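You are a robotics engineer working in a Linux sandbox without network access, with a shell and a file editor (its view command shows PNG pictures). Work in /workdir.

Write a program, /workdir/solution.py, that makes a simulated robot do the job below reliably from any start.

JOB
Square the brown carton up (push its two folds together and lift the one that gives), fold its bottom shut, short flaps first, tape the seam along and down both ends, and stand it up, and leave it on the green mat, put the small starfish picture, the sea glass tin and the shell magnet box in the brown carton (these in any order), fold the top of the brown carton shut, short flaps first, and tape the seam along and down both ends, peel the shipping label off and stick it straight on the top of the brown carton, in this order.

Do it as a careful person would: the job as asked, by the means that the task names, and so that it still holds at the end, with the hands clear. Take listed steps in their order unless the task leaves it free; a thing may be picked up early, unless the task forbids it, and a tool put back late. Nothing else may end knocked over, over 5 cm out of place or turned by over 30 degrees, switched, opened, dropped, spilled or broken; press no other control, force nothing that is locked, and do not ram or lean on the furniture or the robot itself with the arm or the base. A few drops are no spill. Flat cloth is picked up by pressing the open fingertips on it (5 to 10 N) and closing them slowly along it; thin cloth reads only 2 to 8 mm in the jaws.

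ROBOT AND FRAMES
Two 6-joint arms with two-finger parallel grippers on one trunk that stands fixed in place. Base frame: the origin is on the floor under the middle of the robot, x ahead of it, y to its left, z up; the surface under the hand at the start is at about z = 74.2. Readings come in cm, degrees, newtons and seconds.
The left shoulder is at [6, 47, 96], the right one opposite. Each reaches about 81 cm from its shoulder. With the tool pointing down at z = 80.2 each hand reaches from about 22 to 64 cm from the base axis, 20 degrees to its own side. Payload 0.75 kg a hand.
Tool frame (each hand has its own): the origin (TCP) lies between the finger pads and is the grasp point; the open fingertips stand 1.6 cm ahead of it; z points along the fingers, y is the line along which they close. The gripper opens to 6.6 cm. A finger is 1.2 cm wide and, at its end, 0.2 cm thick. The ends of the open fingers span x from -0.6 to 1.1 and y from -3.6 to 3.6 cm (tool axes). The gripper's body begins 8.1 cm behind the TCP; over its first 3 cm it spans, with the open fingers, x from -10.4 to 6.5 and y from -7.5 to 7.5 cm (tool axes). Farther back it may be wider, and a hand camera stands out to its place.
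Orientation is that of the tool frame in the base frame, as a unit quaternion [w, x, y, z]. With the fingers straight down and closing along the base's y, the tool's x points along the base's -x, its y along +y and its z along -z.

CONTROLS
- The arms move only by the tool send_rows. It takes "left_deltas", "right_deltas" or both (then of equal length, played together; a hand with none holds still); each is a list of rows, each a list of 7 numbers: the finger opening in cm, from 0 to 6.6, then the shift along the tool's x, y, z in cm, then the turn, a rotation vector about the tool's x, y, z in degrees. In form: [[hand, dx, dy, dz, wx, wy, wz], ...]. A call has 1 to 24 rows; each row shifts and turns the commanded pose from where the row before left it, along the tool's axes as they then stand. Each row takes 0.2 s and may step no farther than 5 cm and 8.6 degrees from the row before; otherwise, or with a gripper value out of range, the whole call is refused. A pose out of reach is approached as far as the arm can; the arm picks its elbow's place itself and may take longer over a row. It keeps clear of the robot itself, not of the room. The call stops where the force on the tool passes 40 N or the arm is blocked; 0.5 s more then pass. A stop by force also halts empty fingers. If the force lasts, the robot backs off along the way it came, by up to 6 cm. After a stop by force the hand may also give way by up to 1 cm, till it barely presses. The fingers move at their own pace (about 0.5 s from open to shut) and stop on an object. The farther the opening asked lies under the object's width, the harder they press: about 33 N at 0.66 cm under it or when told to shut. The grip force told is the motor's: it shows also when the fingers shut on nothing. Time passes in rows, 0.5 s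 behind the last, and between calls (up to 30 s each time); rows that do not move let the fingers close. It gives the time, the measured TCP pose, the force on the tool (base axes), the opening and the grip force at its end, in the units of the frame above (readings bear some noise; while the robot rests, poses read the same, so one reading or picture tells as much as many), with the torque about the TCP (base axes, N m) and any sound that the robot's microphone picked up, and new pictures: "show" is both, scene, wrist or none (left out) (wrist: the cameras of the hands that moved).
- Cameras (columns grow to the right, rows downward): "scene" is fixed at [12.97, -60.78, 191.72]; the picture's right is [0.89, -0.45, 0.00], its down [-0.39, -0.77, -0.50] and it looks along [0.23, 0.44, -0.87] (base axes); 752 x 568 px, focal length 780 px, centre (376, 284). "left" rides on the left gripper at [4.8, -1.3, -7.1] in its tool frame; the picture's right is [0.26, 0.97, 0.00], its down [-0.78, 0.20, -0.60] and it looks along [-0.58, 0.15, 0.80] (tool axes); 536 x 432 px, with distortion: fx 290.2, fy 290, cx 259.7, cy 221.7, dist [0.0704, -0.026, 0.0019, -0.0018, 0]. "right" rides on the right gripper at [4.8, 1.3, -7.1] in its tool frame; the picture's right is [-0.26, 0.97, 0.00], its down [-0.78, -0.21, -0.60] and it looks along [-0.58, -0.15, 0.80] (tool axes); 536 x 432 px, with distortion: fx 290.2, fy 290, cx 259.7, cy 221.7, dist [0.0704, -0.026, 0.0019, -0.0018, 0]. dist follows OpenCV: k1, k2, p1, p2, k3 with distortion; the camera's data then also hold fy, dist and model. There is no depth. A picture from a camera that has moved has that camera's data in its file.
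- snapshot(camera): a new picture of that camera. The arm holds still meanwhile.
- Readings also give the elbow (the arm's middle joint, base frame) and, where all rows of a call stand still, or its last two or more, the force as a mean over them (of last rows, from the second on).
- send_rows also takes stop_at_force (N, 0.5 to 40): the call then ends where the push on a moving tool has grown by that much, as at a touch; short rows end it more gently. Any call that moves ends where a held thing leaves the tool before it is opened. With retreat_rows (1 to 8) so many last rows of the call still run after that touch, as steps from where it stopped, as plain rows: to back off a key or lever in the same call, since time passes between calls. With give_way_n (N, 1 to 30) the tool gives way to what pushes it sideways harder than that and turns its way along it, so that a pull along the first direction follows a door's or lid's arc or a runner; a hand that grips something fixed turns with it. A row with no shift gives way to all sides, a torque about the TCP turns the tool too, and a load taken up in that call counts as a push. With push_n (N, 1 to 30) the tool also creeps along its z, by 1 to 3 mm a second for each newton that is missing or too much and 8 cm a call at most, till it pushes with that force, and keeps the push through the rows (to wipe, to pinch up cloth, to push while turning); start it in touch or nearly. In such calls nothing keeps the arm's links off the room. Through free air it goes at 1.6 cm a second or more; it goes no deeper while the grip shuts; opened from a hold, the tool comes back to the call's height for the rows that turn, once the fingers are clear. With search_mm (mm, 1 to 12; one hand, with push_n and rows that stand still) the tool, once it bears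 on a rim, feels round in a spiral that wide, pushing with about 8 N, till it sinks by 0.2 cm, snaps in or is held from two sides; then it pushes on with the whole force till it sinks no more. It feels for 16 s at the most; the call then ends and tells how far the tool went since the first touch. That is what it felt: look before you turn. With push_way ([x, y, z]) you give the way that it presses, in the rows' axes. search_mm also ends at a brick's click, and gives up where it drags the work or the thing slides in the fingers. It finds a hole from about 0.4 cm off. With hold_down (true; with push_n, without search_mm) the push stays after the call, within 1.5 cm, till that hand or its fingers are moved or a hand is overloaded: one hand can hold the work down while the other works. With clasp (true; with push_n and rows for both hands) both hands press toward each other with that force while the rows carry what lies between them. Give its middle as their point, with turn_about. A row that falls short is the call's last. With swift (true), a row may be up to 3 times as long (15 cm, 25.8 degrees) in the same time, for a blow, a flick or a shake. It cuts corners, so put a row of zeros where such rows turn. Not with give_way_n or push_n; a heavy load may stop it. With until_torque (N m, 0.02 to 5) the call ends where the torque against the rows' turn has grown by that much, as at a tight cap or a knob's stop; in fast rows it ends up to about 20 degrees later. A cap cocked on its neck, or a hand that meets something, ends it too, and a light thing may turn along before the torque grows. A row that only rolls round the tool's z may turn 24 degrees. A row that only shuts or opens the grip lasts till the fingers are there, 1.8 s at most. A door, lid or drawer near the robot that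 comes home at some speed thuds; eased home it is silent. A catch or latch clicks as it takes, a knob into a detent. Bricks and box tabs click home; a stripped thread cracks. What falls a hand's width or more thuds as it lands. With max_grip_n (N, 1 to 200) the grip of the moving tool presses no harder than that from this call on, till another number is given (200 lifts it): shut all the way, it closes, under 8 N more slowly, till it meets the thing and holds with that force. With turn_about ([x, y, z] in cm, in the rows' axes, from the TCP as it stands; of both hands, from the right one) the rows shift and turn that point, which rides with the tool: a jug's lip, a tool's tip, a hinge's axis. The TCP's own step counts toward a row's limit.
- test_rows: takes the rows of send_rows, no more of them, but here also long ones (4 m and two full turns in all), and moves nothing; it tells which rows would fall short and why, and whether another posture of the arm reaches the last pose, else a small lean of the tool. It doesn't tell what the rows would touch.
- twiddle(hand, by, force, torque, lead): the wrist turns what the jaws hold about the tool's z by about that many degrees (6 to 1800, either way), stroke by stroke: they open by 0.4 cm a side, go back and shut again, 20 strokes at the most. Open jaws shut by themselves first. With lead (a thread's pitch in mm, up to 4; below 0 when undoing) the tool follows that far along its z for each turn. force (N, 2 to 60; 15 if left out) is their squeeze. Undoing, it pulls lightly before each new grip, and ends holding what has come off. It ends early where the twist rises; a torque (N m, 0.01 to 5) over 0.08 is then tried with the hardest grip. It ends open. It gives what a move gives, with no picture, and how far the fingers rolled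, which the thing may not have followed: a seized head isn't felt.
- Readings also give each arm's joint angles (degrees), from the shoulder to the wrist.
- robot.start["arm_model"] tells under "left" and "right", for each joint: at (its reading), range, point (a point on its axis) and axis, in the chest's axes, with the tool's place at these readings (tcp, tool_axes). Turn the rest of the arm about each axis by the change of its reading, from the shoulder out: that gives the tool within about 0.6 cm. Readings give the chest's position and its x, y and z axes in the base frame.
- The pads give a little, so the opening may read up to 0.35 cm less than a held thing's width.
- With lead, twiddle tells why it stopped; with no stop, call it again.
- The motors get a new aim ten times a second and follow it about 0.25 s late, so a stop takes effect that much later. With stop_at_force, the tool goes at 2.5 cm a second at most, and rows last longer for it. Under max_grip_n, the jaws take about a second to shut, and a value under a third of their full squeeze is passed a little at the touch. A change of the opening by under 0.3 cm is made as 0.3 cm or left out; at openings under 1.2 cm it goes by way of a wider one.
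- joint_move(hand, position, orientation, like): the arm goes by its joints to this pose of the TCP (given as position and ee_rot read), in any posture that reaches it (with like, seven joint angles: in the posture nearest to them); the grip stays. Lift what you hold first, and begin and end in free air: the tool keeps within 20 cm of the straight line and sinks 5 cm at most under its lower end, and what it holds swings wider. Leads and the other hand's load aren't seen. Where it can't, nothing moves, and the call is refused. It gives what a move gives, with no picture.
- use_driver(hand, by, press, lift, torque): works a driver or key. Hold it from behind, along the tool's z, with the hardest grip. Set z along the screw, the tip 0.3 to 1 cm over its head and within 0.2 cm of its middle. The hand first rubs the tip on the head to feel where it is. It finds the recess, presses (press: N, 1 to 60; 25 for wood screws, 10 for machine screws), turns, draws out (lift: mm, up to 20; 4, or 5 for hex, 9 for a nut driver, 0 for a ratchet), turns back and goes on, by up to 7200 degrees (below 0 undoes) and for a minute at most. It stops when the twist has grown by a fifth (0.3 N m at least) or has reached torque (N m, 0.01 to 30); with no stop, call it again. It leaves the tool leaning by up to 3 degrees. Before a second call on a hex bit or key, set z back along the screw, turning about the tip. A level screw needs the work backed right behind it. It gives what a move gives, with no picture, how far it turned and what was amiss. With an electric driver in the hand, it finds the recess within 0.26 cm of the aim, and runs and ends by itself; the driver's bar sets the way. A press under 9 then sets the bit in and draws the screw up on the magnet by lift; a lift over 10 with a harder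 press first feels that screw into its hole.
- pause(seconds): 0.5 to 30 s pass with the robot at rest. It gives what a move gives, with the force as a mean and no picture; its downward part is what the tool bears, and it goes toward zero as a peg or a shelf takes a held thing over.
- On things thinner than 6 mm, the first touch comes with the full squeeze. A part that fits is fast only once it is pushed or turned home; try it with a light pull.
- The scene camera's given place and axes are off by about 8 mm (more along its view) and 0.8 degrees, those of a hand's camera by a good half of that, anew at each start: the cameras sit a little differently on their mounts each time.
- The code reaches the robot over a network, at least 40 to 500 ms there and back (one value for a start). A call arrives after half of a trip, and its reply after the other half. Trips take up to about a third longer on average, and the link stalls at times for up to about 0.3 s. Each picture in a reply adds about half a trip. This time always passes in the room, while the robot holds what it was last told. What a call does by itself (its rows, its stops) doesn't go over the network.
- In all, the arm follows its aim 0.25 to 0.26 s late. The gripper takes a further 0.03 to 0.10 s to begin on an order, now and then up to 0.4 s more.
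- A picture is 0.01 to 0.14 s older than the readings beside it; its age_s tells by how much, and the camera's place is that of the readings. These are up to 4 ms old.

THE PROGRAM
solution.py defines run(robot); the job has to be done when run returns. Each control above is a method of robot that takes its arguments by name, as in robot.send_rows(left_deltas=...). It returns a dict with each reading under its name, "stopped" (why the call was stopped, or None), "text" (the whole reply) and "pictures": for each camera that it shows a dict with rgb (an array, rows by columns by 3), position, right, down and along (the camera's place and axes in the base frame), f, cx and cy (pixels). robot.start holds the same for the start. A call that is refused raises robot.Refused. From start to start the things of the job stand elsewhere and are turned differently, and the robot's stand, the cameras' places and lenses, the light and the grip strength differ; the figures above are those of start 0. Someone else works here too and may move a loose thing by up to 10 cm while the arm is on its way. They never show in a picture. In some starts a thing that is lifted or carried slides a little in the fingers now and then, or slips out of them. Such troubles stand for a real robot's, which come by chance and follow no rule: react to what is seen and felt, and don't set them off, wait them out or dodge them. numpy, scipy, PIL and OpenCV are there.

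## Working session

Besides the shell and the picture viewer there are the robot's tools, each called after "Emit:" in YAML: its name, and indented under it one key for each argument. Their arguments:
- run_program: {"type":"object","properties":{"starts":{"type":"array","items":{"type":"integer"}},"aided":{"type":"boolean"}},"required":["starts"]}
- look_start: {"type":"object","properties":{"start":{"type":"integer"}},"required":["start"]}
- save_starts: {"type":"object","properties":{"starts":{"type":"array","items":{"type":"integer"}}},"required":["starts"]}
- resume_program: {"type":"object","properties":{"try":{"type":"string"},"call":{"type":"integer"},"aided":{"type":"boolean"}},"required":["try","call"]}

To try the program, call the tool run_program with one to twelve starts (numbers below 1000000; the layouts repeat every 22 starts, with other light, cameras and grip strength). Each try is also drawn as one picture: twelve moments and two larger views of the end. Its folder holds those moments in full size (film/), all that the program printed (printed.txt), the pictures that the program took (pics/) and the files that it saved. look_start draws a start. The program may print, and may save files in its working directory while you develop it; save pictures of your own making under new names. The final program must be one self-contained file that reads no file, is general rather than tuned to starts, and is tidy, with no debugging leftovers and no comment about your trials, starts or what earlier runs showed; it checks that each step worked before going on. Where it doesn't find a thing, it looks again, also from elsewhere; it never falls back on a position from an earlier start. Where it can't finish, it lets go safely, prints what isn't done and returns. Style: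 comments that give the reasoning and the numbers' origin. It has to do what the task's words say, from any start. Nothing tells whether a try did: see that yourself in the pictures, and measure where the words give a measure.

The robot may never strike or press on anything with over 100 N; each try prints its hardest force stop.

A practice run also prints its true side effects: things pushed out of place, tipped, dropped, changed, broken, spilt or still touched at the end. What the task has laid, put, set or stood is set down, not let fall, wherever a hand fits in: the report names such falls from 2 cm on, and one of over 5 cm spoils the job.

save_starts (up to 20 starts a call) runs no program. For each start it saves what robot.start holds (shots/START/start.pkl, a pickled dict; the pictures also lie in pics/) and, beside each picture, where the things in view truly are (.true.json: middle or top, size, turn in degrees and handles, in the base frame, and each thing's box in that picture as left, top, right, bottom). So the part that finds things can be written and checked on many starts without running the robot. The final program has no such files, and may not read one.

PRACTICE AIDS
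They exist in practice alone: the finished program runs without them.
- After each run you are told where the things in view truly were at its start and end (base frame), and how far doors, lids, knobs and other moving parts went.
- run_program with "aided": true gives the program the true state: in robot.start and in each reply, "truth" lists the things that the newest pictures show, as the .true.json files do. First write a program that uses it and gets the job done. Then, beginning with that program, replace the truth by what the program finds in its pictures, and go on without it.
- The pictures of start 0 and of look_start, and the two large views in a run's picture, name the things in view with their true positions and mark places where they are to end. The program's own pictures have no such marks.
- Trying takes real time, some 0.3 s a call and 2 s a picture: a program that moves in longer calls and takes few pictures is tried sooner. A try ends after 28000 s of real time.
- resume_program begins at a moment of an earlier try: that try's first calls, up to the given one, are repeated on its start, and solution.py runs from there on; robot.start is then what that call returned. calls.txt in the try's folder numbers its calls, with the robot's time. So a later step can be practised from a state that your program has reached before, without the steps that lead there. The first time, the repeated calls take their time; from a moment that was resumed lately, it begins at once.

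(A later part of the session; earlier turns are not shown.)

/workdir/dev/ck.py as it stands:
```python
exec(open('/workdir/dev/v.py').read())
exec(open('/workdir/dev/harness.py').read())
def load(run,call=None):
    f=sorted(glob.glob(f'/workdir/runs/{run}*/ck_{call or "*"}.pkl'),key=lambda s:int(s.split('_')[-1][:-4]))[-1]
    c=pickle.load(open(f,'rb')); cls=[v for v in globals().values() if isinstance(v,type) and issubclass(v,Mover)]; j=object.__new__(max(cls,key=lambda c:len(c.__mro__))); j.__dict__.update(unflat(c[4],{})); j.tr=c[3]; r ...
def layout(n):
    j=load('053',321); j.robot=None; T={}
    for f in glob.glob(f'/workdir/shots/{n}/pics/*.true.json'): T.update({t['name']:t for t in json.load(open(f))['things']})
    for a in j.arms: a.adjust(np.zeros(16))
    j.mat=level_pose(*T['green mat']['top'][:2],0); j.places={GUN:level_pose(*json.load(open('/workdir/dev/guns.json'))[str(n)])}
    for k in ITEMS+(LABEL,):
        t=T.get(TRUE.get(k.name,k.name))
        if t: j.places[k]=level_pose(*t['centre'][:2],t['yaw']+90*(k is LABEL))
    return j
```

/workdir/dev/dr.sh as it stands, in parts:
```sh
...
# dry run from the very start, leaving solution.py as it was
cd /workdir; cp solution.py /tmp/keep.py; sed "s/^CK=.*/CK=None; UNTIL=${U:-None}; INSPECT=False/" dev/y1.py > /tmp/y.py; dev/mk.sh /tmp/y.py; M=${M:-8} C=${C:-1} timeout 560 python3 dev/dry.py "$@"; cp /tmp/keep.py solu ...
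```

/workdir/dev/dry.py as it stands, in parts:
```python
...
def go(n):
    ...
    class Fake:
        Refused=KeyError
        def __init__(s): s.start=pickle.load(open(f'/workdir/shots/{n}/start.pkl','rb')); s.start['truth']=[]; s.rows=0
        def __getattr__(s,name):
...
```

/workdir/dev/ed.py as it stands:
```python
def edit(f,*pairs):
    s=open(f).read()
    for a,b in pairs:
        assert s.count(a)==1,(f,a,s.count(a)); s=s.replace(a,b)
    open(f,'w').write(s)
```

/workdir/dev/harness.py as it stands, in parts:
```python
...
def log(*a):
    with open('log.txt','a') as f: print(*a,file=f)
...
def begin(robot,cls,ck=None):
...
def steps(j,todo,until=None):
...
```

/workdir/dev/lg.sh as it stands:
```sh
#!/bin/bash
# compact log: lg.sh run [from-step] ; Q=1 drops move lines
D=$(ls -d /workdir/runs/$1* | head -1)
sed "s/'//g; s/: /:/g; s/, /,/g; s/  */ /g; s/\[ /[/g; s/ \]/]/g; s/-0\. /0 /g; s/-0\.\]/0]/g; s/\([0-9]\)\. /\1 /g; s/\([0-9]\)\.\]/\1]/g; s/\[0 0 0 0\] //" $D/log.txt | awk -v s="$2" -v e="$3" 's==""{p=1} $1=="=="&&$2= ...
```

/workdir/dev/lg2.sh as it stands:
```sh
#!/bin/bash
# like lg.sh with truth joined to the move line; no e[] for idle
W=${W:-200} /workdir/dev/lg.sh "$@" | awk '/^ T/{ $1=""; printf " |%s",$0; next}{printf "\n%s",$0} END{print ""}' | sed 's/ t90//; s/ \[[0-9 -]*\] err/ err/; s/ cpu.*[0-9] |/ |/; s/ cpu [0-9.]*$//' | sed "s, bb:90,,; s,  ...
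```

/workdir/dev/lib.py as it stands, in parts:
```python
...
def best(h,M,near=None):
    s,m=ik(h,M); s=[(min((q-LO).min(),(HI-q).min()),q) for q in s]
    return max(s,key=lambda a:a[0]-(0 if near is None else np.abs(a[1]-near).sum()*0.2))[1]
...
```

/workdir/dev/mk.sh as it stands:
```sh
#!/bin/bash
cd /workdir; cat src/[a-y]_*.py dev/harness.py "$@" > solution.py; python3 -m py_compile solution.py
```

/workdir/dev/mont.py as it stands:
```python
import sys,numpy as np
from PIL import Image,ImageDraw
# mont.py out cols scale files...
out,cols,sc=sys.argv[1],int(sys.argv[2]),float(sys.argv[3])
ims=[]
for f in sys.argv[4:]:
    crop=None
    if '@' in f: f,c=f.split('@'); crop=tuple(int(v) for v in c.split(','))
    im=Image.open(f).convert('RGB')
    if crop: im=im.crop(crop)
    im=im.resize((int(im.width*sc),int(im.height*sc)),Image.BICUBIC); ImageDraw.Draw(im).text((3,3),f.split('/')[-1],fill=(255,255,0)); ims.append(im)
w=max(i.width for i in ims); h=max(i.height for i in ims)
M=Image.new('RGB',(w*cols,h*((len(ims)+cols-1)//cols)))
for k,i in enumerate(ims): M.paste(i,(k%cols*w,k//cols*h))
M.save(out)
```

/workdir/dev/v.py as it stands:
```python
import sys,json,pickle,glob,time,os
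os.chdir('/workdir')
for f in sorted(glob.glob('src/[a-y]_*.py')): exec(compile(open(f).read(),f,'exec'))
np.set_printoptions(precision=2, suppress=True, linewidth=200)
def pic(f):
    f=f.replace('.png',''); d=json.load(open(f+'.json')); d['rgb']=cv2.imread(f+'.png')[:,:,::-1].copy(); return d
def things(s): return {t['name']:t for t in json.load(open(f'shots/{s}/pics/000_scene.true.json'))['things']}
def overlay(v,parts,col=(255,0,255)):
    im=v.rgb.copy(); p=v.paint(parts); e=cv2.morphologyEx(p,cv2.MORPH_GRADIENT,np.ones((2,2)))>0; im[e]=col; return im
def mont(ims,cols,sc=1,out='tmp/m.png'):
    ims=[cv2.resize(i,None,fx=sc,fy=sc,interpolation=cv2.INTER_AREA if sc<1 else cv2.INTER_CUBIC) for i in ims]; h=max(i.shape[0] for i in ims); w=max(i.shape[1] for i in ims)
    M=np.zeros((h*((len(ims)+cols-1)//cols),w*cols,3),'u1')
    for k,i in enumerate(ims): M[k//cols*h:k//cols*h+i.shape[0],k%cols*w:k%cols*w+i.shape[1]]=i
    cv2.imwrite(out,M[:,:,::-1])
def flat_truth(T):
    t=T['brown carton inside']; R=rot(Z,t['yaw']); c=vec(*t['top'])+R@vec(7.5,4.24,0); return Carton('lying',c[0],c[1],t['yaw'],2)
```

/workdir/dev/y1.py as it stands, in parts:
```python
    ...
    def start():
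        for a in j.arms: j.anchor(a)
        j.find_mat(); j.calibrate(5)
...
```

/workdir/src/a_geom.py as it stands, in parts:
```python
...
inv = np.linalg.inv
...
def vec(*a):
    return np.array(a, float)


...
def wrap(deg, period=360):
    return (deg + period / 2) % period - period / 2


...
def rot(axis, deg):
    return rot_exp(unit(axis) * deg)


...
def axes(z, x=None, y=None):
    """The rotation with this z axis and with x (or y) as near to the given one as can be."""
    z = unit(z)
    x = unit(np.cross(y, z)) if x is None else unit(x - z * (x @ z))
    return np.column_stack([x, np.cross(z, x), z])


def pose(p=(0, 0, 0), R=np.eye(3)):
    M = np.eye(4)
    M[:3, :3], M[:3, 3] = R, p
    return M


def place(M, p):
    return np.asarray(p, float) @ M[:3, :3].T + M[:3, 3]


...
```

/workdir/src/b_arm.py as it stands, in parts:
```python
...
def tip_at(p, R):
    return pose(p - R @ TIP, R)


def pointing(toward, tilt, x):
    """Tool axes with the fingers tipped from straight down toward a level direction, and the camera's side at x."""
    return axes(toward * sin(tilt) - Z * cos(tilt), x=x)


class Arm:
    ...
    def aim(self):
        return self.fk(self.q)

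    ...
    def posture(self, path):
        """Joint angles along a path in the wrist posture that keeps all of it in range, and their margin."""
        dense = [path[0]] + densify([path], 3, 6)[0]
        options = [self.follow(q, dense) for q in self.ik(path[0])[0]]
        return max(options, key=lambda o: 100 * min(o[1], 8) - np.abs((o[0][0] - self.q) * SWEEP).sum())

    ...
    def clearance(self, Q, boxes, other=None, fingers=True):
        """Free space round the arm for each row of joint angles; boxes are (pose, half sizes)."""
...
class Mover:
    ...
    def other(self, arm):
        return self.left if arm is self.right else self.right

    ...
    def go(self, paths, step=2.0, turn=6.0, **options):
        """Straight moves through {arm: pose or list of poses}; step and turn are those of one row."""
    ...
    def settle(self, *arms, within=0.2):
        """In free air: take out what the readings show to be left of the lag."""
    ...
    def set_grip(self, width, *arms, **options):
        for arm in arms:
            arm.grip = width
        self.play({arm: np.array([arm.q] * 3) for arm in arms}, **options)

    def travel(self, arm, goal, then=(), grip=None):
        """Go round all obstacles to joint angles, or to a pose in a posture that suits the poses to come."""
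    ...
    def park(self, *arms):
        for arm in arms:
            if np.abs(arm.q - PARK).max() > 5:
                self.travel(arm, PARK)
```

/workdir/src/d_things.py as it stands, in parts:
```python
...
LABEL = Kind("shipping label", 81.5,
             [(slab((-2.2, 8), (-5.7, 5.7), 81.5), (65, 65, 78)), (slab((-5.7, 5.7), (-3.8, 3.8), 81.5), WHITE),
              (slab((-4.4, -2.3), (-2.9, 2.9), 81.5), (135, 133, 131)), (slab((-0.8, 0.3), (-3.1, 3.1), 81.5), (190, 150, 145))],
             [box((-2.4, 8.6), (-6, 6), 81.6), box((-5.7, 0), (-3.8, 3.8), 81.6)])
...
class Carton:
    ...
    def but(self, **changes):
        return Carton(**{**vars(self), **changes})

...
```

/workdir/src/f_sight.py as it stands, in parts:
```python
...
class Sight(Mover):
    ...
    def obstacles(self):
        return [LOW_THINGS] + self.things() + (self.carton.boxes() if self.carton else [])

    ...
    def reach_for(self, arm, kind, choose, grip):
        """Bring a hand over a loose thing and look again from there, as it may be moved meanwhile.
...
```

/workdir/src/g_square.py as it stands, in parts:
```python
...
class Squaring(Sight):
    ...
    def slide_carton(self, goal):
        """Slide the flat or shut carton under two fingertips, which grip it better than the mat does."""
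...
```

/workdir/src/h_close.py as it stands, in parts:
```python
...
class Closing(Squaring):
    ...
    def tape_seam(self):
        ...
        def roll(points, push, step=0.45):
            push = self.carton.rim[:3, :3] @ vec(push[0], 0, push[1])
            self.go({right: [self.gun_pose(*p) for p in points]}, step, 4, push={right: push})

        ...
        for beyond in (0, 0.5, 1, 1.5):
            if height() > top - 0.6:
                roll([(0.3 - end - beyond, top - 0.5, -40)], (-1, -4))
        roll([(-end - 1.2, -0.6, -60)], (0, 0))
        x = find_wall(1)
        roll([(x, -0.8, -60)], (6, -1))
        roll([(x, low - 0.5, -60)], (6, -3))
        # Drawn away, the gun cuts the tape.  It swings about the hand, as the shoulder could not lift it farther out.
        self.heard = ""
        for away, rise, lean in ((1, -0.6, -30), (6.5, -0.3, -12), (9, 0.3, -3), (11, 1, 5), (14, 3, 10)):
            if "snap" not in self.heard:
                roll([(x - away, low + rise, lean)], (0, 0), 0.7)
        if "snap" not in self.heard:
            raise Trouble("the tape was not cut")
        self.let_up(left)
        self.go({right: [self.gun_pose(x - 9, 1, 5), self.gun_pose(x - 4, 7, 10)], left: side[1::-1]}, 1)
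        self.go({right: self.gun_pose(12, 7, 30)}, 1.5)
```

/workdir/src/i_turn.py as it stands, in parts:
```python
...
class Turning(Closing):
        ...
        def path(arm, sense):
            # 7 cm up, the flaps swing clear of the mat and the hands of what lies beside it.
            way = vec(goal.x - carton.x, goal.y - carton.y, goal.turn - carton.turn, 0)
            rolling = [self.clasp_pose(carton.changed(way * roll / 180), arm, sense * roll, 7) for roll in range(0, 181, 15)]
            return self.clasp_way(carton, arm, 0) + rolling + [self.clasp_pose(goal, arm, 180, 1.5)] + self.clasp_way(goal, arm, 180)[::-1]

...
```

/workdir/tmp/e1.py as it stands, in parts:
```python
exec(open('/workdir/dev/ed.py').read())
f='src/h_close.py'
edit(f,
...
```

```bash
cd /workdir; dev/lg2.sh 065 | tail -n +12 | sed 's/ bt:90//; s/ ft:90//; s/ lt:90//; s/ rt:90//' | cut -c1-150; ls runs/065*/pics | grep png | tr '\n' ' '
```

```text
488 l[36 -3.7 84.1] e[0.1 0.1 0.6] F[-1 2 4] g0 r[48 -9.9 83.3] e[-0.2 0.3 -0.2] F[0 2 4] g0 | bt:-62 ft:-67 lt:89 rt:98 C[47.3,-1.3,79.2] y-46
489 l[35 -2.8 80.8] e[0.1 0 0.4] F[9 -8 1] g0 r[49 -11 80.4] e[0 0.2 0.1] F[-7 1 7] g0 | bt:-62 ft:-67 lt:135 rt:138 C[47.3,-1.3,79.2] y-46
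493 l[35.3 -3.4 88] e[0 -0.1 -0.4] F[-4 4 0] g0 r[48.7 -10.8 88.1] e[0 -0.1 -0.4] F[-1 0 -2] g0 | bt:-62 ft:-67 lt:82 rt:84 C[47.3,-1.5,79.2] y-46
494 l[35.2 -3.4 93.8] e[-0.2 -0.2 -0.6] F[-1 -1 -1] g0 r[48.8 -10.8 94] e[0.2 0 -0.4] F[0 0 -2] g0
 carton [42.0 -7.2] turn -45.9 skew 90 err [0.1 -0.3] turn 0.1 skew 1 agree 0.93 misfit 2962 | bt:-62 ft:-67 lt:82 rt:84 C[47.3,-1.5,79.2] y-46
503 l[54.2 4.6 84.2] e[0.1 0 0] F[5 -3 -1] g0 r[29.9 -19 84.2] e[0.1 0 0] F[2 2 0] g0
504 l[50 0.9 87.1] e[-0.5 -0.1 -0.5] F[1 1 -2] g0 r[33.5 -15.5 87.3] e[0 0 -0.2] F[-1 -1 -4] g0 | bt:-18 ft:-41 lt:82 rt:84 C[45.8,-2.8,79.2] y-45
505 l[46.9 -2.6 88.9] e[1.5 1.3 0.1] F[4 10 1] g0 r[38.7 -10.7 89.3] e[0.1 -0.2 0.5] F[-12 -12 10] g0 | bt:27 ft:18 lt:82 rt:85 C[47.6,-1.3,79.2] y-45
506 l[43.8 -5.6 85.1] e[0.4 0.2 0.6] F[-1 4 6] g0 r[40.7 -8.9 84.5] e[0.1 -0.3 0] F[-4 -6 7] g0 | ft:84 C[47.1,-1.9,79.2] y-45
507 r[40.7 -8.8 84.4] e[0.2 -0.2 0] F[-1 -1 5] g0 | ft:85 C[47.1,-1.9,79.2] y-45
 carton [41.8 -7.8] turn -44.9 skew 90 err [-0.0 -0.4] turn 0.1 skew 1 (stale) agree 0.98 misfit 706 | ft:85
510 l[45.5 -3.7 93.4] e[0 0 -0.1] F[0 0 -3] g0 | ft:36
511 l[37.3 -1.6 91.7] e[0 0.1 -0.3] F[2 -4 -1] g6.6
513 l[37.2 -1.8 87.7] e[-0.1 -0.1 0.7] F[1 0 2] g6.6 | ft:50
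514 l[36.7 -1.7 84.5] e[0.2 0.8 0.1] F[0 5 20] g6.6 |
515 r[37.9 -11.5 89.4] e[0.2 -0.1 0] F[2 2 -2] g0
== gun2 call 515 t 1168
 spot tape gun 0.93 [45.6 -45.8] 4 err [-0.3 -0.2] 1
 spot tape gun 0.86 [45.7 -45.8] 4 err [-0.2 -0.2] 1
526 r[42.6 -48 78] e[0.2 -0.1 0] F[0 0 2] g5 |
527 r[42.8 -47.4 75] e[0.1 0 0] F[1 1 1] g5
528 r[42.8 -47.5 75] e[0.2 -0.1 -0.1] F[-2 0 6] g2.2
529 r[60.3 -53.2 84.7] e[-0.2 -0.2 -0.8] F[-1 0 -6] g2.2 | G[0.2 0.3 -0.2] tw1,-3
== tape2 call 529 t 1192
 in hand [-0.6 0 -0.5] [0 3 0] agree 0.72 | C[47.1,-1.9,79.2] y-45 G[-0.2 -0.2 -0.4] tw0,-0
537 r[54.1 -20.1 88.8] e[0.3 -0.3 0.8] F[-4 -1 -3] g2.2 | C[47.1,-1.9,79.2] y-45 G[-0.2 -0.2 -0.5] tw0,-1
 carton [41.8 -7.8] turn -44.9 skew 90 err [-0.0 -0.4] turn 0.1 skew 1 agree 0.99 misfit 686 | C[47.1,-1.9,79.2] y-45 G[-0.3 -0.2 -0.6] tw1,-1
540 r[52.9 -18.4 80.7] e[0.6 -0.2 0.9] F[1 0 -2] g2.2 | C[47.1,-1.9,79.2] y-45 G[-0.3 -0.2 -0.5] tw0,-1
544 r[51.7 -17.8 79.2] e[-0.1 -0.1 -0.5] F[4 -1 -7] g2.2 | C[47.1,-1.9,79.2] y-45 G[-0.3 -0.2 -0.5] tw0,-0
545 r[51.5 -17.6 79.3] e[0 -0.2 -0.5] F[4 0 -7] g2.2 | C[47.1,-1.9,79.2] y-45 G[-0.3 -0.1 -0.5] tw1,-1
546 r[51.2 -17.3 79.3] e[-0.1 -0.1 -0.5] F[4 0 -7] g2.2 | C[47.1,-1.9,79.2] y-45 G[-0.3 -0.2 -0.5] tw0,-0
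547 r[51 -17.1 79.3] e[0 -0.1 -0.5] F[4 0 -6] g2.2 | C[47.1,-1.9,79.2] y-45 G[-0.2 -0.1 -0.5] tw1,-1
548 r[50.8 -16.9 79.2] e[0 -0.2 -0.5] F[3 0 -7] g2.2 | C[47.1,-1.9,79.2] y-45 G[-0.2 -0.1 -0.6] tw1,-1
549 r[50.4 -16.6 79.3] e[-0.1 -0.1 -0.5] F[4 1 -7] g2.2 | C[47.1,-1.9,79.2] y-45 G[-0.2 -0.2 -0.5] tw1,-1
550 r[50.3 -16.5 79.2] e[0 -0.3 -0.6] F[5 -1 -7] g2.2 | C[47.1,-1.9,79.2] y-45 G[-0.4 -0.2 -0.5] tw1,-1
551 r[50.4 -16.4 79.2] e[0.4 -0.5 -0.6] F[5 -1 -7] g2.2 | C[47.1,-1.9,79.2] y-45 G[-0.3 -0.1 -0.6] tw0,-1
552 !! heard:rip
552 r[50.3 -16.4 79.3] e[-0.1 -0.1 -0.5] F[6 -4 -6] g2.2 | C[47.1,-2.0,79.2] y-45 G[-0.2 -0.1 -0.5] tw1,-1
553 r[50.2 -16.3 80.4] e[-0.2 0.1 -0.3] F[3 -3 -6] g2.2 | C[47.1,-2.0,79.2] y-45 G[-0.2 -0.1 -0.5] tw2,-1
554 !! heard:rip
554 r[50.3 -16 84.5] e[-0.1 0.4 0.8] F[1 -3 -3] g2.2 | C[47.1,-2.0,79.2] y-45 G[-0.3 0.0 -0.5] tw3,-1
555 !! heard:rip
555 r[49.9 -15.7 85.1] e[-0.5 0.7 0.6] F[3 0 -7] g2.2 | C[47.1,-2.0,79.2] y-45 G[-0.3 -0.1 -0.5] tw2,-1
556 r[49.9 -15.7 85.8] e[-0.4 0.5 0.2] F[4 -1 -6] g2.2 | C[47.1,-2.0,79.2] y-45 G[-0.2 -0.1 -0.5] tw2,-1
557 r[48.8 -15 85.2] e[-0.6 0.4 -0.4] F[4 1 -6] g2.2 | C[47.1,-2.0,79.2] y-45 G[-0.3 -0.2 -0.5] tw1,-1
558 r[48.1 -14.3 85] e[-0.6 0.3 -0.3] F[4 1 0] g2.2 | C[47.1,-2.0,79.2] y-45 G[-0.2 -0.2 -0.5] tw0,-1
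559 !! heard:rip,rip,rip
559 r[41.8 -8.2 84.9] e[-0.8 0.4 -0.4] F[2 1 -1] g2.2 | C[47.1,-2.0,79.2] y-45 G[-0.3 -0.2 -0.4] tw-0,-0
560 !! heard:rip
560 r[41 -7.5 84.9] e[-0.8 0.3 -0.4] F[3 1 -1] g2.2 | C[47.1,-2.0,79.2] y-45 G[-0.3 -0.2 -0.5] tw0,-1
561 r[41.1 -7.6 84.9] e[-0.7 0.2 -0.5] F[2 1 -1] g2.2 | C[47.1,-2.0,79.2] y-45 G[-0.4 -0.2 -0.5] tw-0,-1
562 l[36.2 -2.4 85.1] e[-0.3 0.1 -0.1] F[1 1 -2] g6.6 | C[47.1,-2.0,79.2] y-45 G[-0.4 -0.2 -0.4] tw-0,-1
563 l[33.7 0.3 91.3] e[0 0 0.1] F[2 -3 0] g6.6
564 l[45.9 -3.5 88.1] e[0.3 0.4 0.1] F[-4 3 0] g2.5 | C[47.1,-2.0,79.2] y-45 G[-0.4 -0.1 -0.4] tw0,-1
567 l[45.6 -3.9 84.6] e[0 0 0.2] F[0 1 3] g0 | C[47.1,-2.0,79.2] y-45 G[-0.5 -0.1 -0.4] tw0,-1
568 l[45.6 -3.9 84.5] e[-0.1 0 0.2] F[1 -2 22] g0 | C[47.1,-2.0,79.2] y-45 G[-0.5 -0.0 -0.3] tw1,-0
 carton [41.8 -7.9] turn -45.1 skew 90 err [0.0 -0.5] turn -0.1 skew 1 agree 0.96 misfit 3421 | C[47.1,-2.0,79.2] y-45 G[-0.5 -0.0 -0.3] tw0,-1
571 !! heard:rip,rip,rip
571 r[36.9 -3.2 85] e[-0.4 0.2 0.4] F[0 -1 1] g2.2 | C[47.1,-2.0,79.2] y-45 G[-0.3 -0.3 -0.4] tw-1,-0
572 !! heard:rip,rip
572 r[33.3 0.1 84.5] e[-1.1 0.6 -0.3] F[-1 -2 0] g2.2 | C[47.1,-2.0,79.2] y-45 G[-0.4 -0.2 -0.3] tw-0,1
573 r[33.2 0.1 84.4] e[-1 0.3 -0.4] F[0 -3 0] g2.2 | C[47.1,-2.0,79.2] y-45 G[-0.4 -0.2 -0.4] tw-0,-0
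574 !! heard:rip
574 r[32.4 0.9 83.4] e[-0.8 0.2 -1] F[0 -4 -3] g2.2 | C[47.1,-2.0,79.2] y-45 G[-0.5 -0.1 -0.3] tw0,1
575 r[31.8 2 83.2] e[-0.3 0.1 -0.2] F[0 -4 -3] g2.2 | C[47.1,-2.0,79.2] y-45 G[-0.4 -0.1 -0.3] tw0,0
576 r[32.4 1.3 82.7] e[-0.4 0.1 -0.7] F[1 5 -6] g2.2 | C[47.1,-2.0,79.2] y-45 G[-0.5 -0.1 -0.3] tw-0,1
577 r[32.6 1.1 82.7] e[-0.3 0.1 -0.7] F[0 4 -6] g2.2 | C[47.1,-2.0,79.2] y-45 G[-0.5 -0.0 -0.3] tw0,1
578 r[32.9 0.9 82.6] e[-0.3 0.1 -0.8] F[0 4 -6] g2.2 | C[47.1,-2.0,79.2] y-45 G[-0.5 -0.0 -0.4] tw-0,1
579 r[32.9 0.9 82.6] e[-0.6 0.3 -0.8] F[-1 6 -6] g2.2 | C[47.1,-2.0,79.2] y-45 G[-0.5 -0.0 -0.4] tw-0,0
580 r[32.9 0.9 82.6] e[-0.8 0.6 -0.7] F[-2 6 -6] g2.2 | C[47.1,-2.0,79.2] y-45 G[-0.5 -0.1 -0.3] tw-0,1
581 r[33 0.7 82.7] e[-0.2 0 -0.5] F[-4 2 -2] g2.2 | C[47.1,-2.0,79.2] y-45 G[-0.5 -0.1 -0.3] tw-1,1
582 !! heard:rip,snap,rip
582 r[33 0.5 78.8] e[-0.2 -0.2 -0.5] F[-5 -2 -1] g2.2 | C[47.1,-1.9,79.2] y-45 G[-0.5 -0.1 -0.4] tw-1,-0
583 r[32.3 1.4 78.6] e[-0.2 -0.1 -0.6] F[1 5 -7] g2.2 | C[47.1,-1.9,79.2] y-45 G[-0.4 -0.2 -0.4] tw-1,0
584 r[28.4 5.4 78.9] e[-0.3 0 -0.6] F[1 4 -6] g2.2 | C[47.1,-1.9,79.2] y-45 G[-0.4 -0.2 -0.4] tw-2,0
585 !! heard:snap
585 r[26.6 7.2 79.6] e[-0.2 0.1 -0.5] F[0 4 -7] g2.2 | C[47.1,-1.9,79.2] y-45 G[-0.2 -0.2 -0.4] tw-1,-1
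586 l[45.4 -3.7 84.9] e[-0.3 0.2 -0.3] F[-1 0 -1] g0 | C[47.0,-1.7,79.2] y-45 G[-0.2 -0.2 -0.5] tw-1,-1
587 l[43.8 2.9 90.6] e[-0.1 0 -0.4] F[4 -3 -1] g0 r[30.2 3.8 90.7] e[-0.2 0.2 -0.3] F[2 4 -5] g2.2 | C[47.0,-1.7,79.2] y-45 G[0.4 -0.1 -0.6] tw0,-4
588 r[49.4 -15.6 90.9] e[0 0 0] F[-3 -1 -4] g2.2 | C[47.0,-1.7,79.2] y-45 G[0.4 -0.3 -0.6] tw-0,-4
589 r[50.3 -16.6 90.9] e[0 -0.2 0] F[-4 0 -3] g2.2 | C[47.0,-1.7,79.2] y-45 G[0.4 -0.2 -0.6] tw1,-4
== back2 call 589 t 1314
595 r[60.4 -50 77] e[0.3 0 0.8] F[2 0 -4] g2.2 | C[47.0,-1.7,79.2] y-45 G[0.3 0.2 -0.2] tw1,0
596 r[42.3 -47.2 75.2] e[0.2 0.1 0.5] F[2 0 -1] g5 | C[47.0,-1.7,79.2] y-45
597 r[41.1 -48.6 82.6] e[-0.1 0.3 0.2] F[0 0 -2] g5
 carton [41.8 -7.7] turn -44.6 skew 90 err [0.1 -0.5] turn 0.4 skew 1 agree 0.99 misfit 1049 | C[47.0,-1.7,79.2] y-45
== look2 call 604 t 1351
== end call 612 t 1375
540_scene.png 566_scene.png 573_scene.png 586_right.png 589_right.png 600_scene.png 603_scene.png 634_scene.png 669_scene.png 672_left.png 676_right.png 
```

```bash
cd /workdir; P=runs/065_start15/pics; python3 dev/mont.py tmp/m.png 2 1.2 $P/672_left.png $P/676_right.png $P/669_scene.png@150,100,650,500 $P/600_scene.png@150,100,650,500
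```

```text
(no output)
```

View /workdir/tmp/m.png

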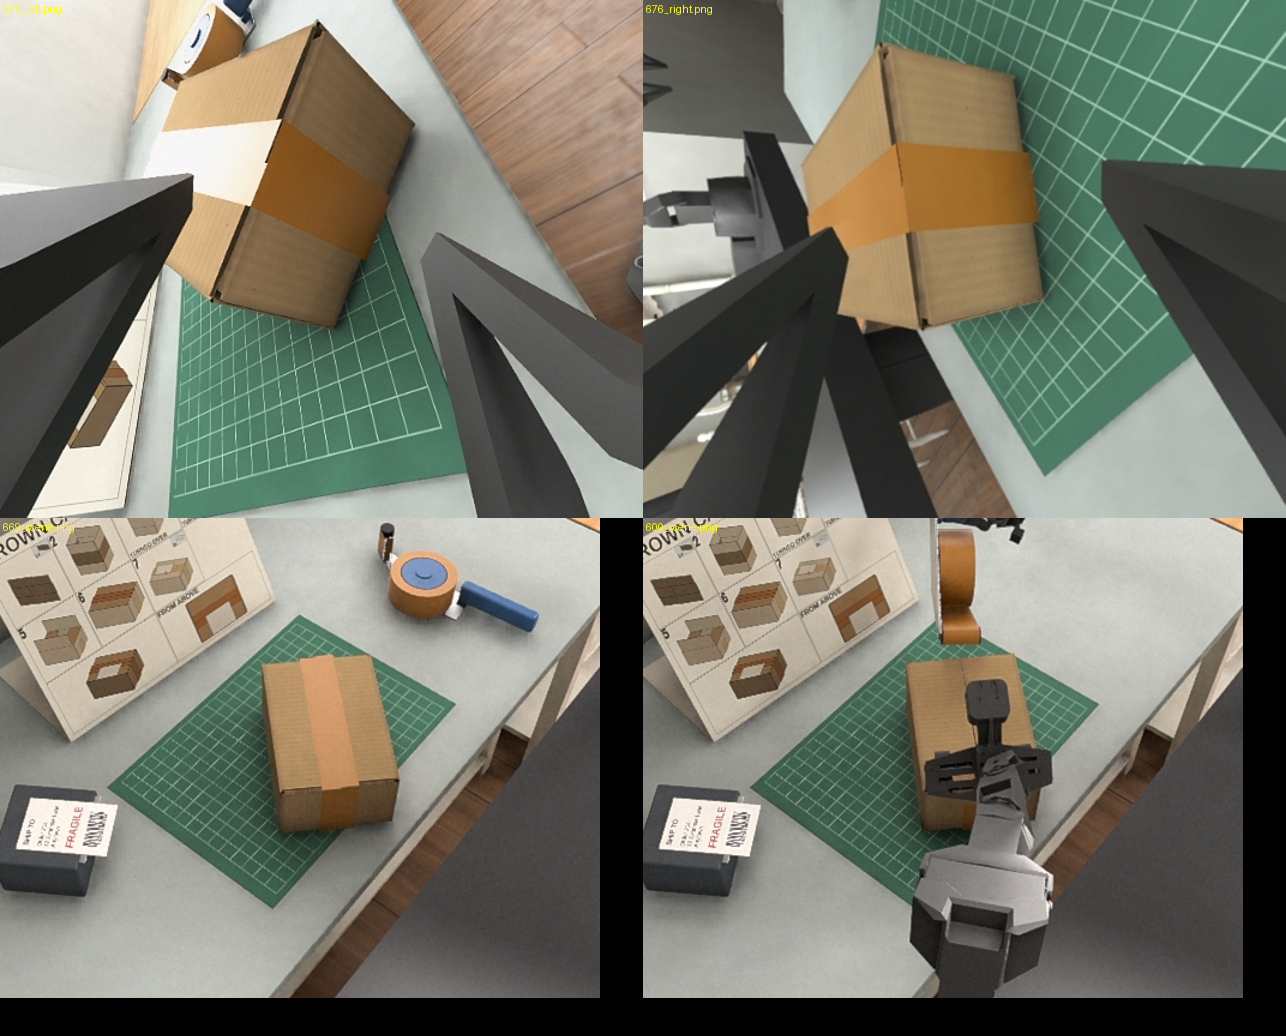

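```bash
cd /workdir; python3 - <<'EOF'
exec(open('/workdir/dev/ed.py').read())
edit('src/h_close.py',('''        self.heard = ""
        for away, rise, lean in ((1, -0.6, -30), (6.5, -0.3, -12), (9, 0.3, -3), (11, 1, 5), (14, 3, 10)):
            if "snap" not in self.heard:
                roll([(x - away, low + rise, lean)], (0, 0), 0.7)
        if "snap" not in self.heard:
''','''        for away, rise, lean in ((1, -0.6, -30), (6.5, -0.3, -12), (9, 0.3, -3), (11, 1, 5), (14, 3, 10)):
            if away < 10 or not self.heard.endswith("snap"):
                roll([(x - away, low + rise, lean)], (0, 0), 0.7)
        if not self.heard.endswith("snap"):
'''))
EOF
grep -h "heard" runs/065*/calls.txt | head -3; cat > dev/z2.py <<'EOF'
def tl(j,tag):
    t=j.robot.tr.get('shipping label'); log('   LABEL',tag,{k:v for k,v in t.items() if k not in('name','box')}, 'fresh' if 'shipping label' in j.robot.fresh else 'stale')
def watch(j,eye,t):
    arm=j.right; best=[]
    for r in range(0,360,30):
        M=pose(eye,axes(t-eye,y=-Z)@rot(Z,r)@rot(X,-12))@inv(arm.mount); Q,m=arm.posture([M]); best.append((min(m,8)+min(3,arm.clearance(Q[:1],j.obstacles(),j.other(arm))[0])-abs(wrap(r))/100,Q[0]))
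    j.travel(arm,max(best,key=lambda b:b[0])[1],grip=6.6)
def run(robot):
    j=begin(robot,Loading,'065'); L,R=j.arms
    def slide(): j.slide_carton(j.carton.but(x=j.mat[0,3]-1.5,y=-5,turn=-58)); j.park(L,R)
    def pinch(x,z,tilt): return tip_at(vec(x,0,81.5+z),pointing(X,90-tilt,Y))
    def see(tag): j.robot.snapshot(camera='right'); j.robot.snapshot(camera='left'); tl(j,tag)
    def take():
        def choose(M):
            o=[[M@tip_at(vec(x,0,81.5+z),pointing(X,90-t,s*Y)) for x,z,t in((-9,5,40),(-7.5,0.8,15),(-4,0,15))] for s in(1,-1)]
            return max(o,key=lambda p:L.posture(p)[1])
        M=j.places[LABEL]; watch(j,place(M,(-4,-20,86)),place(M,(-2,0,82)))
        j.path=j.reach_for(L,LABEL,choose,3); see('before')
        j.go({L:j.path[1]},1); j.settle(L); j.go({L:j.path[2]},0.6); j.settle(L); see('open')
        j.set_grip(0,L,max_grip_n=200); see('shut')
    def peel():
        M=j.places[LABEL]; s=np.sign(L.aim[:3,0]@M[:3,1])
        for x,z,t in((-3.8,1,25),(-3,2.5,40),(-2,4,45),(-0.5,6,45),(1,8,45),(2,10,45),(2,13,30)):
            j.go({L:M@tip_at(vec(x,0,81.5+z),pointing(X,90-t,s*Y))},0.4); see('peel %s'%z)
    steps(j,[('look2',slide),('take',take),('peel',peel)])
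EOF
dev/mk.sh dev/z2.py
```

```text
(no output)
```

Emit:
resume_program:
  try: "065_start15"
  call: 604
  aided: true

```text
start 15: the program ran to its end; ended at 1412 s after 27 calls; force stops 0; side effects: none; picture: runs/066_start15/film.png
truly, at the start (base frame, cm): brown carton middle [44.1, -5.3, 74.4], turned -108.0 degrees; green mat top [47.8, -6.5, 74.2], turned -90.0 degrees; small starfish picture middle [44.9, 22.7, 75.6], turned -11.0 degrees; brown carton inside top [40.1, -4.0, 82.0], turned -108.0 degrees; sea glass tin middle [34.0, 24.7, 75.8], turned -68.0 degrees; shell magnet box middle [43.9, 32.1, 75.6], turned 165.0 degrees; shipping label middle [58.0, 25.9, 81.5], turned -56.0 degrees; brown carton front bottom flap middle [35.9, -2.6, 74.4], turned to 0.0 degrees (shut 90.0, open 0.0); brown carton left bottom flap middle [37.3, 0.6, 75.0], turned to 0.0 degrees (shut 90.0, open 0.0); brown carton back bottom flap middle [31.3, -16.9, 75.3], turned to 0.0 degrees (shut 90.0, open 0.0); brown carton left wall middle [45.2, -1.9, 75.0], turned to 2.0 degrees (shut 90.0, open 0.0); brown carton back wall middle [39.5, -19.5, 75.3], turned to 178.0 degrees (shut 90.0, open 0.0); brown carton front top flap middle [52.3, -7.9, 74.4], turned to 0.0 degrees (shut 90.0, open 0.0); brown carton left top flap middle [53.0, -4.4, 75.0], turned to 0.0 degrees (shut 90.0, open 0.0); brown carton back top flap middle [47.7, -22.2, 75.3], turned to 0.0 degrees (shut 90.0, open 0.0); label feeder middle [60.1, 27.3, 77.7], turned -56.0 degrees
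truly, at the end (base frame, cm): brown carton middle [52.0, -0.5, 79.2], turned -55.0 degrees; shipping label middle [58.0, 25.9, 81.5], turned -56.0 degrees; brown carton front top flap middle [48.9, -2.7, 84.0], turned to 90.3 degrees (shut 90.0, open 0.0); brown carton left top flap middle [41.6, 1.1, 83.6], turned to 90.0 degrees (shut 90.0, open 0.0); brown carton back top flap middle [42.7, -7.3, 84.0], turned to 89.9 degrees (shut 90.0, open 0.0); brown carton left wall middle [39.4, 4.2, 79.2], turned to 89.0 degrees (shut 90.0, open 0.0); brown carton back wall middle [39.5, -9.4, 79.2], turned to 91.0 degrees (shut 90.0, open 0.0); label feeder middle [60.1, 27.3, 77.7], turned -56.0 degrees; carton leaflet middle [79.5, -8.7, 87.3], turned -96.0 degrees
truly, parts that move: brown carton front bottom flap turns from 90 (shut) to 0 (open) degrees: 0 at the start, 0 to 90.1 on the way, 90 at the end; brown carton left bottom flap turns from 90 (shut) to 0 (open) degrees: 0 at the start, 0 to 89.8 on the way, 89.7 at the end; brown carton back bottom flap turns from 90 (shut) to 0 (open) degrees: 0 at the start, 0 to 90.1 on the way, 90 at the end; brown carton left wall turns from 90 (shut) to 0 (open) degrees: 2 at the start, 2 to 89.2 on the way, 89 at the end; brown carton back wall turns from 90 (shut) to 0 (open) degrees: 178 at the start, 90.7 to 178 on the way, 91 at the end; brown carton front top flap turns from 90 (shut) to 0 (open) degrees: 0 at the start, -67.3 to 90.3 on the way, 90.3 at the end; brown carton left top flap turns from 90 (shut) to 0 (open) degrees: 0 at the start, -0.3 to 135.5 on the way, 90 at the end; brown carton back top flap turns from 90 (shut) to 0 (open) degrees: 0 at the start, -62.1 to 90.3 on the way, 89.9 at the end
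```

```bash
cd /workdir; cat runs/066*/log.txt | cut -c1-220; ls runs/066*/pics | grep png | tr '\n' ' '
```

```text
resumed /workdir/runs/065_start15/ck_604.pkl look2 1.2
== look2 call 604 t 1351
   carton [41.8 -7.8] turn -44.6 skew 90 [90 90 90 90] err [0.1 -0.5] turn 0.4 skew 1 agree 0.98 misfit 727 cpu 0.9
    T bt:90 ft:90 lt:90 lw:89 C[47.0, -1.8, 79.2] y-45 t90
613  l[39.9  0.5 90.5] e[-0.   0.1  0.1] F[-2  3 -1] g0 r[ 43.9 -15.6  90.5] e[0.3 0.3 0.2] F[1 1 1] g0
614  l[40.   0.6 84.6] e[0.  0.2 0.3] F[0 0 1] g0 r[ 43.8 -15.7  84.5] e[0.2 0.2 0.2] F[0 0 1] g0
615  l[39.9  0.6 84.3] e[-0.   0.2  0. ] F[0 0 9] g0 r[ 43.8 -15.8  84.4] e[0.2 0.1 0.1] F[2 2 9] g0
616  l[45.8  3.2 84.4] e[-0.7 -0.1  0. ] F[-6  4  6] g0 r[ 46.3 -13.5  84.4] e[ 0.  -0.2  0.1] F[-6 -6 10] g0
    T bt:90 ft:90 lt:90 lw:89 C[52.0, -0.6, 79.2] y-55 t90
617  l[46.4  3.4 84.9] e[-0.1  0.1 -0.2] F[-1 -1 -2] g0 r[ 46.2 -13.3  84.8] e[-0.  -0.  -0.4] F[ 0  1 -1] g0
    T bt:90 ft:90 lt:90 lw:89 C[52.0, -0.5, 79.2] y-55 t90
618  l[46.5  3.5 90. ] e[-0.   0.1 -0.3] F[ 0  1 -2] g0 r[ 46.3 -13.2  89.9] e[ 0.1  0.1 -0.5] F[-1  0 -2] g0
   carton [46.0 -5.5] turn -55.5 skew 90 [90 90 90 90] err [0.1 -0.5] turn -0.5 skew 1 agree 0.98 misfit 1049 cpu 0.5
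== take call 624 t 1396
626 !! right hand out of reach, approached as far as the arm can: row 11 (row 11: joint 2 at its end (1 is at the shoulder); short by 1.0 cm and 2.0 degrees)
628 !! right hand out of reach, approached as far as the arm can: row 2 (row 2: joint 2 at its end (1 is at the shoulder); short by 2.5 cm and 5.0 degrees)
630 !! right hand out of reach, approached as far as the arm can: row 2 (row 2: joint 2 at its end (1 is at the shoulder); short by 2.5 cm and 5.0 degrees)
           ~~~~~~~~~~^^^^^^^^^^^^^^
  File "solution.py", line 482, in trace
    self.play({arm: rows or [corners[-1]]})
    ~~~~~~~~~^^^^^^^^^^^^^^^^^^^^^^^^^^^^^^
  File "solution.py", line 398, in play
    raise Shortfall("a pose was out of reach")
<run_path>.Shortfall: a pose was out of reach

672_scene.png 680_scene.png 688_scene.png 
```

```bash
cd /workdir; python3 - <<'EOF'
exec(open('/workdir/dev/ed.py').read())
edit('dev/z2.py',("watch(j,place(M,(-4,-20,86)),place(M,(-2,0,82)))","watch(j,vec(53,1,93),place(M,(-2,0,83)))"),("'065'","'066'"))
EOF
dev/mk.sh dev/z2.py; cat > tmp/t9.py <<'EOF'
exec(open('/workdir/dev/ck.py').read())
j=load('066',624); arm=j.right; M=j.places[LABEL]; t=place(M,(-2,0,83))
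for eye in (vec(53,1,93),vec(50,0,95),vec(48,-2,96),vec(50,3,97)):
    best=[]
    for r in range(0,360,30):
        P=pose(eye,axes(t-eye,y=-Z)@rot(Z,r)@rot(X,-12))@inv(arm.mount); Q,m=arm.posture([P]); best.append((round(m),round(arm.clearance(Q[:1],j.obstacles(),j.other(arm))[0],1)))
    print(eye,best)
EOF
python3 tmp/t9.py
```

```text
[53.  1. 93.] [(1, np.float64(-2.7)), (10, np.float64(-5.8)), (16, np.float64(-2.3)), (20, np.float64(2.5)), (19, np.float64(5.3)), (4, np.float64(7.6)), (-14, np.float64(6.5)), (-27, np.float64(5.2)), (-33, np.float64(4.8)), (-31, np.float64(2.4)), (-21, np.float64(0.1)), (-15, np.float64(-0.8))]
[50.  0. 95.] [(14, np.float64(-4.1)), (19, np.float64(-3.6)), (24, np.float64(-0.2)), (26, np.float64(4.7)), (25, np.float64(7.3)), (13, np.float64(8.0)), (-2, np.float64(8.1)), (-12, np.float64(7.2)), (-15, np.float64(6.9)), (-9, np.float64(4.6)), (-1, np.float64(2.1)), (8, np.float64(-1.1))]
[48. -2. 96.] [(20, np.float64(-3.2)), (15, np.float64(-2.6)), (29, np.float64(0.8)), (32, np.float64(5.7)), (32, np.float64(7.8)), (26, np.float64(8.2)), (11, np.float64(8.5)), (3, np.float64(8.6)), (1, np.float64(8.4)), (8, np.float64(5.7)), (13, np.float64(3.1)), (16, np.float64(-0.6))]
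[50.  3. 97.] [(15, np.float64(-1.5)), (20, np.float64(-1.1)), (23, np.float64(2.2)), (23, np.float64(7.2)), (11, np.float64(9.1)), (-7, np.float64(8.8)), (-22, np.float64(7.6)), (-30, np.float64(7.2)), (-29, np.float64(7.2)), (-19, np.float64(6.7)), (-6, np.float64(4.2)), (9, np.float64(1.3))]
```

```bash
cd /workdir; sed -i 's/vec(53,1,93)/vec(50,3,97)/' dev/z2.py; dev/mk.sh dev/z2.py
```

```text
(no output)
```

Emit:
resume_program:
  try: "066_start15"
  call: 624
  aided: true

```text
start 15: the program ran to its end; ended at 1406 s after 2 calls; force stops 0; side effects: none; picture: runs/067_start15/film.png
truly, at the start (base frame, cm): brown carton middle [44.1, -5.3, 74.4], turned -108.0 degrees; green mat top [47.8, -6.5, 74.2], turned -90.0 degrees; small starfish picture middle [44.9, 22.7, 75.6], turned -11.0 degrees; brown carton inside top [40.1, -4.0, 82.0], turned -108.0 degrees; sea glass tin middle [34.0, 24.7, 75.8], turned -68.0 degrees; shell magnet box middle [43.9, 32.1, 75.6], turned 165.0 degrees; shipping label middle [58.0, 25.9, 81.5], turned -56.0 degrees; brown carton front bottom flap middle [35.9, -2.6, 74.4], turned to 0.0 degrees (shut 90.0, open 0.0); brown carton left bottom flap middle [37.3, 0.6, 75.0], turned to 0.0 degrees (shut 90.0, open 0.0); brown carton back bottom flap middle [31.3, -16.9, 75.3], turned to 0.0 degrees (shut 90.0, open 0.0); brown carton left wall middle [45.2, -1.9, 75.0], turned to 2.0 degrees (shut 90.0, open 0.0); brown carton back wall middle [39.5, -19.5, 75.3], turned to 178.0 degrees (shut 90.0, open 0.0); brown carton front top flap middle [52.3, -7.9, 74.4], turned to 0.0 degrees (shut 90.0, open 0.0); brown carton left top flap middle [53.0, -4.4, 75.0], turned to 0.0 degrees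 (shut 90.0, open 0.0); brown carton back top flap middle [47.7, -22.2, 75.3], turned to 0.0 degrees (shut 90.0, open 0.0); label feeder middle [60.1, 27.3, 77.7], turned -56.0 degrees
truly, at the end (base frame, cm): brown carton middle [52.0, -0.5, 79.2], turned -55.0 degrees; shipping label middle [58.0, 25.9, 81.5], turned -56.0 degrees; brown carton front top flap middle [48.9, -2.7, 84.0], turned to 90.3 degrees (shut 90.0, open 0.0); brown carton left top flap middle [41.6, 1.1, 83.6], turned to 90.0 degrees (shut 90.0, open 0.0); brown carton left wall middle [39.4, 4.2, 79.2], turned to 89.0 degrees (shut 90.0, open 0.0); brown carton back top flap middle [42.7, -7.3, 84.0], turned to 89.9 degrees (shut 90.0, open 0.0); label feeder middle [60.1, 27.3, 77.7], turned -56.0 degrees; brown carton back wall middle [39.5, -9.4, 79.2], turned to 91.0 degrees (shut 90.0, open 0.0); carton leaflet middle [79.5, -8.7, 87.3], turned -96.0 degrees
truly, parts that move: brown carton front bottom flap turns from 90 (shut) to 0 (open) degrees: 0 at the start, 0 to 0 on the way, 0 at the end; brown carton left bottom flap turns from 90 (shut) to 0 (open) degrees: 0 at the start, 0 to 0 on the way, 0 at the end; brown carton back bottom flap turns from 90 (shut) to 0 (open) degrees: 0 at the start, 0 to 0 on the way, 0 at the end; brown carton left wall turns from 90 (shut) to 0 (open) degrees: 2 at the start, 2 to 89 on the way, 89 at the end; brown carton back wall turns from 90 (shut) to 0 (open) degrees: 178 at the start, 91 to 178 on the way, 91 at the end; brown carton front top flap turns from 90 (shut) to 0 (open) degrees: 0 at the start, 0 to 90.3 on the way, 90.3 at the end; brown carton left top flap turns from 90 (shut) to 0 (open) degrees: 0 at the start, 0 to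 90 on the way, 90 at the end; brown carton back top flap turns from 90 (shut) to 0 (open) degrees: 0 at the start, 0 to 89.9 on the way, 89.9 at the end
```

```bash
cd /workdir; cat runs/067*/log.txt | cut -c1-220; ls runs/067*/pics | grep png | tr '\n' ' '
```

```text
resumed /workdir/runs/066_start15/ck_624.pkl take 0.0
== take call 624 t 1396
    try: return f(s,*a,**k)
                ~^^^^^^^^^^
  File "solution.py", line 461, in travel
    corners = plan(arm.q, goal, lambda Q: arm.clearance(Q, boxes, self.other(arm)))
  File "solution.py", line 324, in plan
    raise Trouble("no free way for the arm")
<run_path>.Trouble: no free way for the arm
ls: cannot access 'runs/067*/pics': No such file or directory
```

```bash
cd /workdir; python3 - <<'EOF'
exec(open('/workdir/dev/ed.py').read())
edit('dev/dry.py',("s.start['truth']=[]; s.rows=0","""s.start['truth']=[]; s.rows=0; s.ck()
        def ck(s):
            if 'CKP' in os.environ:
                c=pickle.load(open(glob.glob('/workdir/runs/%s*/ck_%s.pkl'%tuple(os.environ['CKP'].split(',')))[0],'rb')); s.start['time_s']=c[1]
                for a in('left','right'): s.start[a+'_joint angles']=np.insert(c[4][a]['motors'],2,0)"""))
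EOF
CKP=066,624 M=20 C=5 timeout 200 python3 dev/dry.py 15; cat > tmp/t9.py <<'EOF'
exec(open('/workdir/dev/ck.py').read())
j=load('066',624); L=j.left; M=j.places[LABEL]; L.grip=3
for s in (1,-1):
    P=[M@tip_at(vec(x,0,81.5+z),pointing(X,90-t,s*Y)) for x,z,t in((-9,5,40),(-7.5,0.8,15),(-4,0,15))]
    Q,m=L.posture(P); print(s,m,Q[0].round(),Q[-1].round(),L.clearance(Q,j.obstacles()).round(1))
EOF
python3 tmp/t9.py
```

```text
15 7s cpu == take call 624 t 1396 
  File "/workdir/solution.py", line 461, in travel
    corners = plan(arm.q, goal, lambda Q: arm.clearance(Q, boxes, self.other(arm)))
  File "/workdir/solution.py", line 324, in plan
    raise Trouble("no free way for the arm")
<run_path>.Trouble: no free way for the arm


1 17.752712179516696 [ 49.  35.  88. -57.  65.  23.] [ 48.  52.  86. -85.  74.  47.] [ 4.9  3.9  2.9  1.8 -0.1 -2.  -2.4 -2.8]
-1 17.103202607347185 [  49.   34.   90.  -58.   64. -156.] [  48.   52.   88.  -86.   74. -132.] [ 4.9  3.9  2.9  1.9 -0.1 -2.  -2.4 -2.8]
```

```bash
cd /workdir; sed -i "s/; watch(j,vec(50,3,97),place(M,(-2,0,83)))//; s/camera='right'/camera='scene'/" dev/z2.py; dev/mk.sh dev/z2.py; CKP=066,624 M=20 C=5 timeout 200 python3 dev/dry.py 15
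```

```text
15 0s cpu == end call 655 t 537 take.l:18/-1.4 peel.l:20/-0.6
```

Emit:
resume_program:
  try: "066_start15"
  call: 624
  aided: true

```text
start 15: the program ran to its end; ended at 1422 s after 19 calls; force stops 0; side effects: order label is still touched; order carton front top is still touched; order magnets does not stay where it was left; order tin does not stay where it was left; order picture does not stay where it was left; picture: runs/068_start15/film.png
truly, at the start (base frame, cm): brown carton middle [44.1, -5.3, 74.4], turned -108.0 degrees; green mat top [47.8, -6.5, 74.2], turned -90.0 degrees; small starfish picture middle [44.9, 22.7, 75.6], turned -11.0 degrees; brown carton inside top [40.1, -4.0, 82.0], turned -108.0 degrees; sea glass tin middle [34.0, 24.7, 75.8], turned -68.0 degrees; shell magnet box middle [43.9, 32.1, 75.6], turned 165.0 degrees; shipping label middle [58.0, 25.9, 81.5], turned -56.0 degrees; brown carton front bottom flap middle [35.9, -2.6, 74.4], turned to 0.0 degrees (shut 90.0, open 0.0); brown carton left bottom flap middle [37.3, 0.6, 75.0], turned to 0.0 degrees (shut 90.0, open 0.0); brown carton back bottom flap middle [31.3, -16.9, 75.3], turned to 0.0 degrees (shut 90.0, open 0.0); brown carton left wall middle [45.2, -1.9, 75.0], turned to 2.0 degrees (shut 90.0, open 0.0); brown carton back wall middle [39.5, -19.5, 75.3], turned to 178.0 degrees (shut 90.0, open 0.0); brown carton front top flap middle [52.3, -7.9, 74.4], turned to 0.0 degrees (shut 90.0, open 0.0); brown carton left top flap middle [53.0, -4.4, 75.0], turned to 0.0 degrees (shut 90.0, open 0.0); brown carton back top flap middle [47.7, -22.2, 75.3], turned to 0.0 degrees (shut 90.0, open 0.0); label feeder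 middle [60.1, 27.3, 77.7], turned -56.0 degrees
truly, at the end (base frame, cm): shipping label middle [58.0, 25.9, 82.1], turned -56.0 degrees; label feeder middle [60.1, 27.3, 77.7], turned -56.0 degrees; brown carton left wall middle [41.0, 5.1, 81.1], turned to 89.0 degrees (shut 90.0, open 0.0); brown carton left top flap middle [44.3, 2.6, 85.3], turned to 90.0 degrees (shut 90.0, open 0.0); brown carton front top flap middle [51.4, -1.2, 84.6], turned to 90.3 degrees (shut 90.0, open 0.0); brown carton back top flap middle [45.4, -5.6, 86.8], turned to 89.9 degrees (shut 90.0, open 0.0); brown carton back wall middle [41.3, -8.4, 83.2], turned to 91.0 degrees (shut 90.0, open 0.0); carton leaflet middle [79.5, -8.7, 87.3], turned -96.0 degrees; blue tape gun middle [45.9, -45.7, 76.9], turned 1.0 degrees
truly, parts that move: brown carton front bottom flap turns from 90 (shut) to 0 (open) degrees: 0 at the start, 0 to 0 on the way, 0 at the end; brown carton left bottom flap turns from 90 (shut) to 0 (open) degrees: 0 at the start, 0 to 0 on the way, 0 at the end; brown carton back bottom flap turns from 90 (shut) to 0 (open) degrees: 0 at the start, 0 to 0 on the way, 0 at the end; brown carton left wall turns from 90 (shut) to 0 (open) degrees: 2 at the start, 2 to 89 on the way, 89 at the end; brown carton back wall turns from 90 (shut) to 0 (open) degrees: 178 at the start, 91 to 178 on the way, 91 at the end; brown carton front top flap turns from 90 (shut) to 0 (open) degrees: 0 at the start, 0 to 90.3 on the way, 90.3 at the end; brown carton left top flap turns from 90 (shut) to 0 (open) degrees: 0 at the start, 0 to 90 on the way, 90 at the end; brown carton back top flap turns from 90 (shut) to 0 (open) degrees: 0 at the start, 0 to 89.9 on the way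, 89.9 at the end
```

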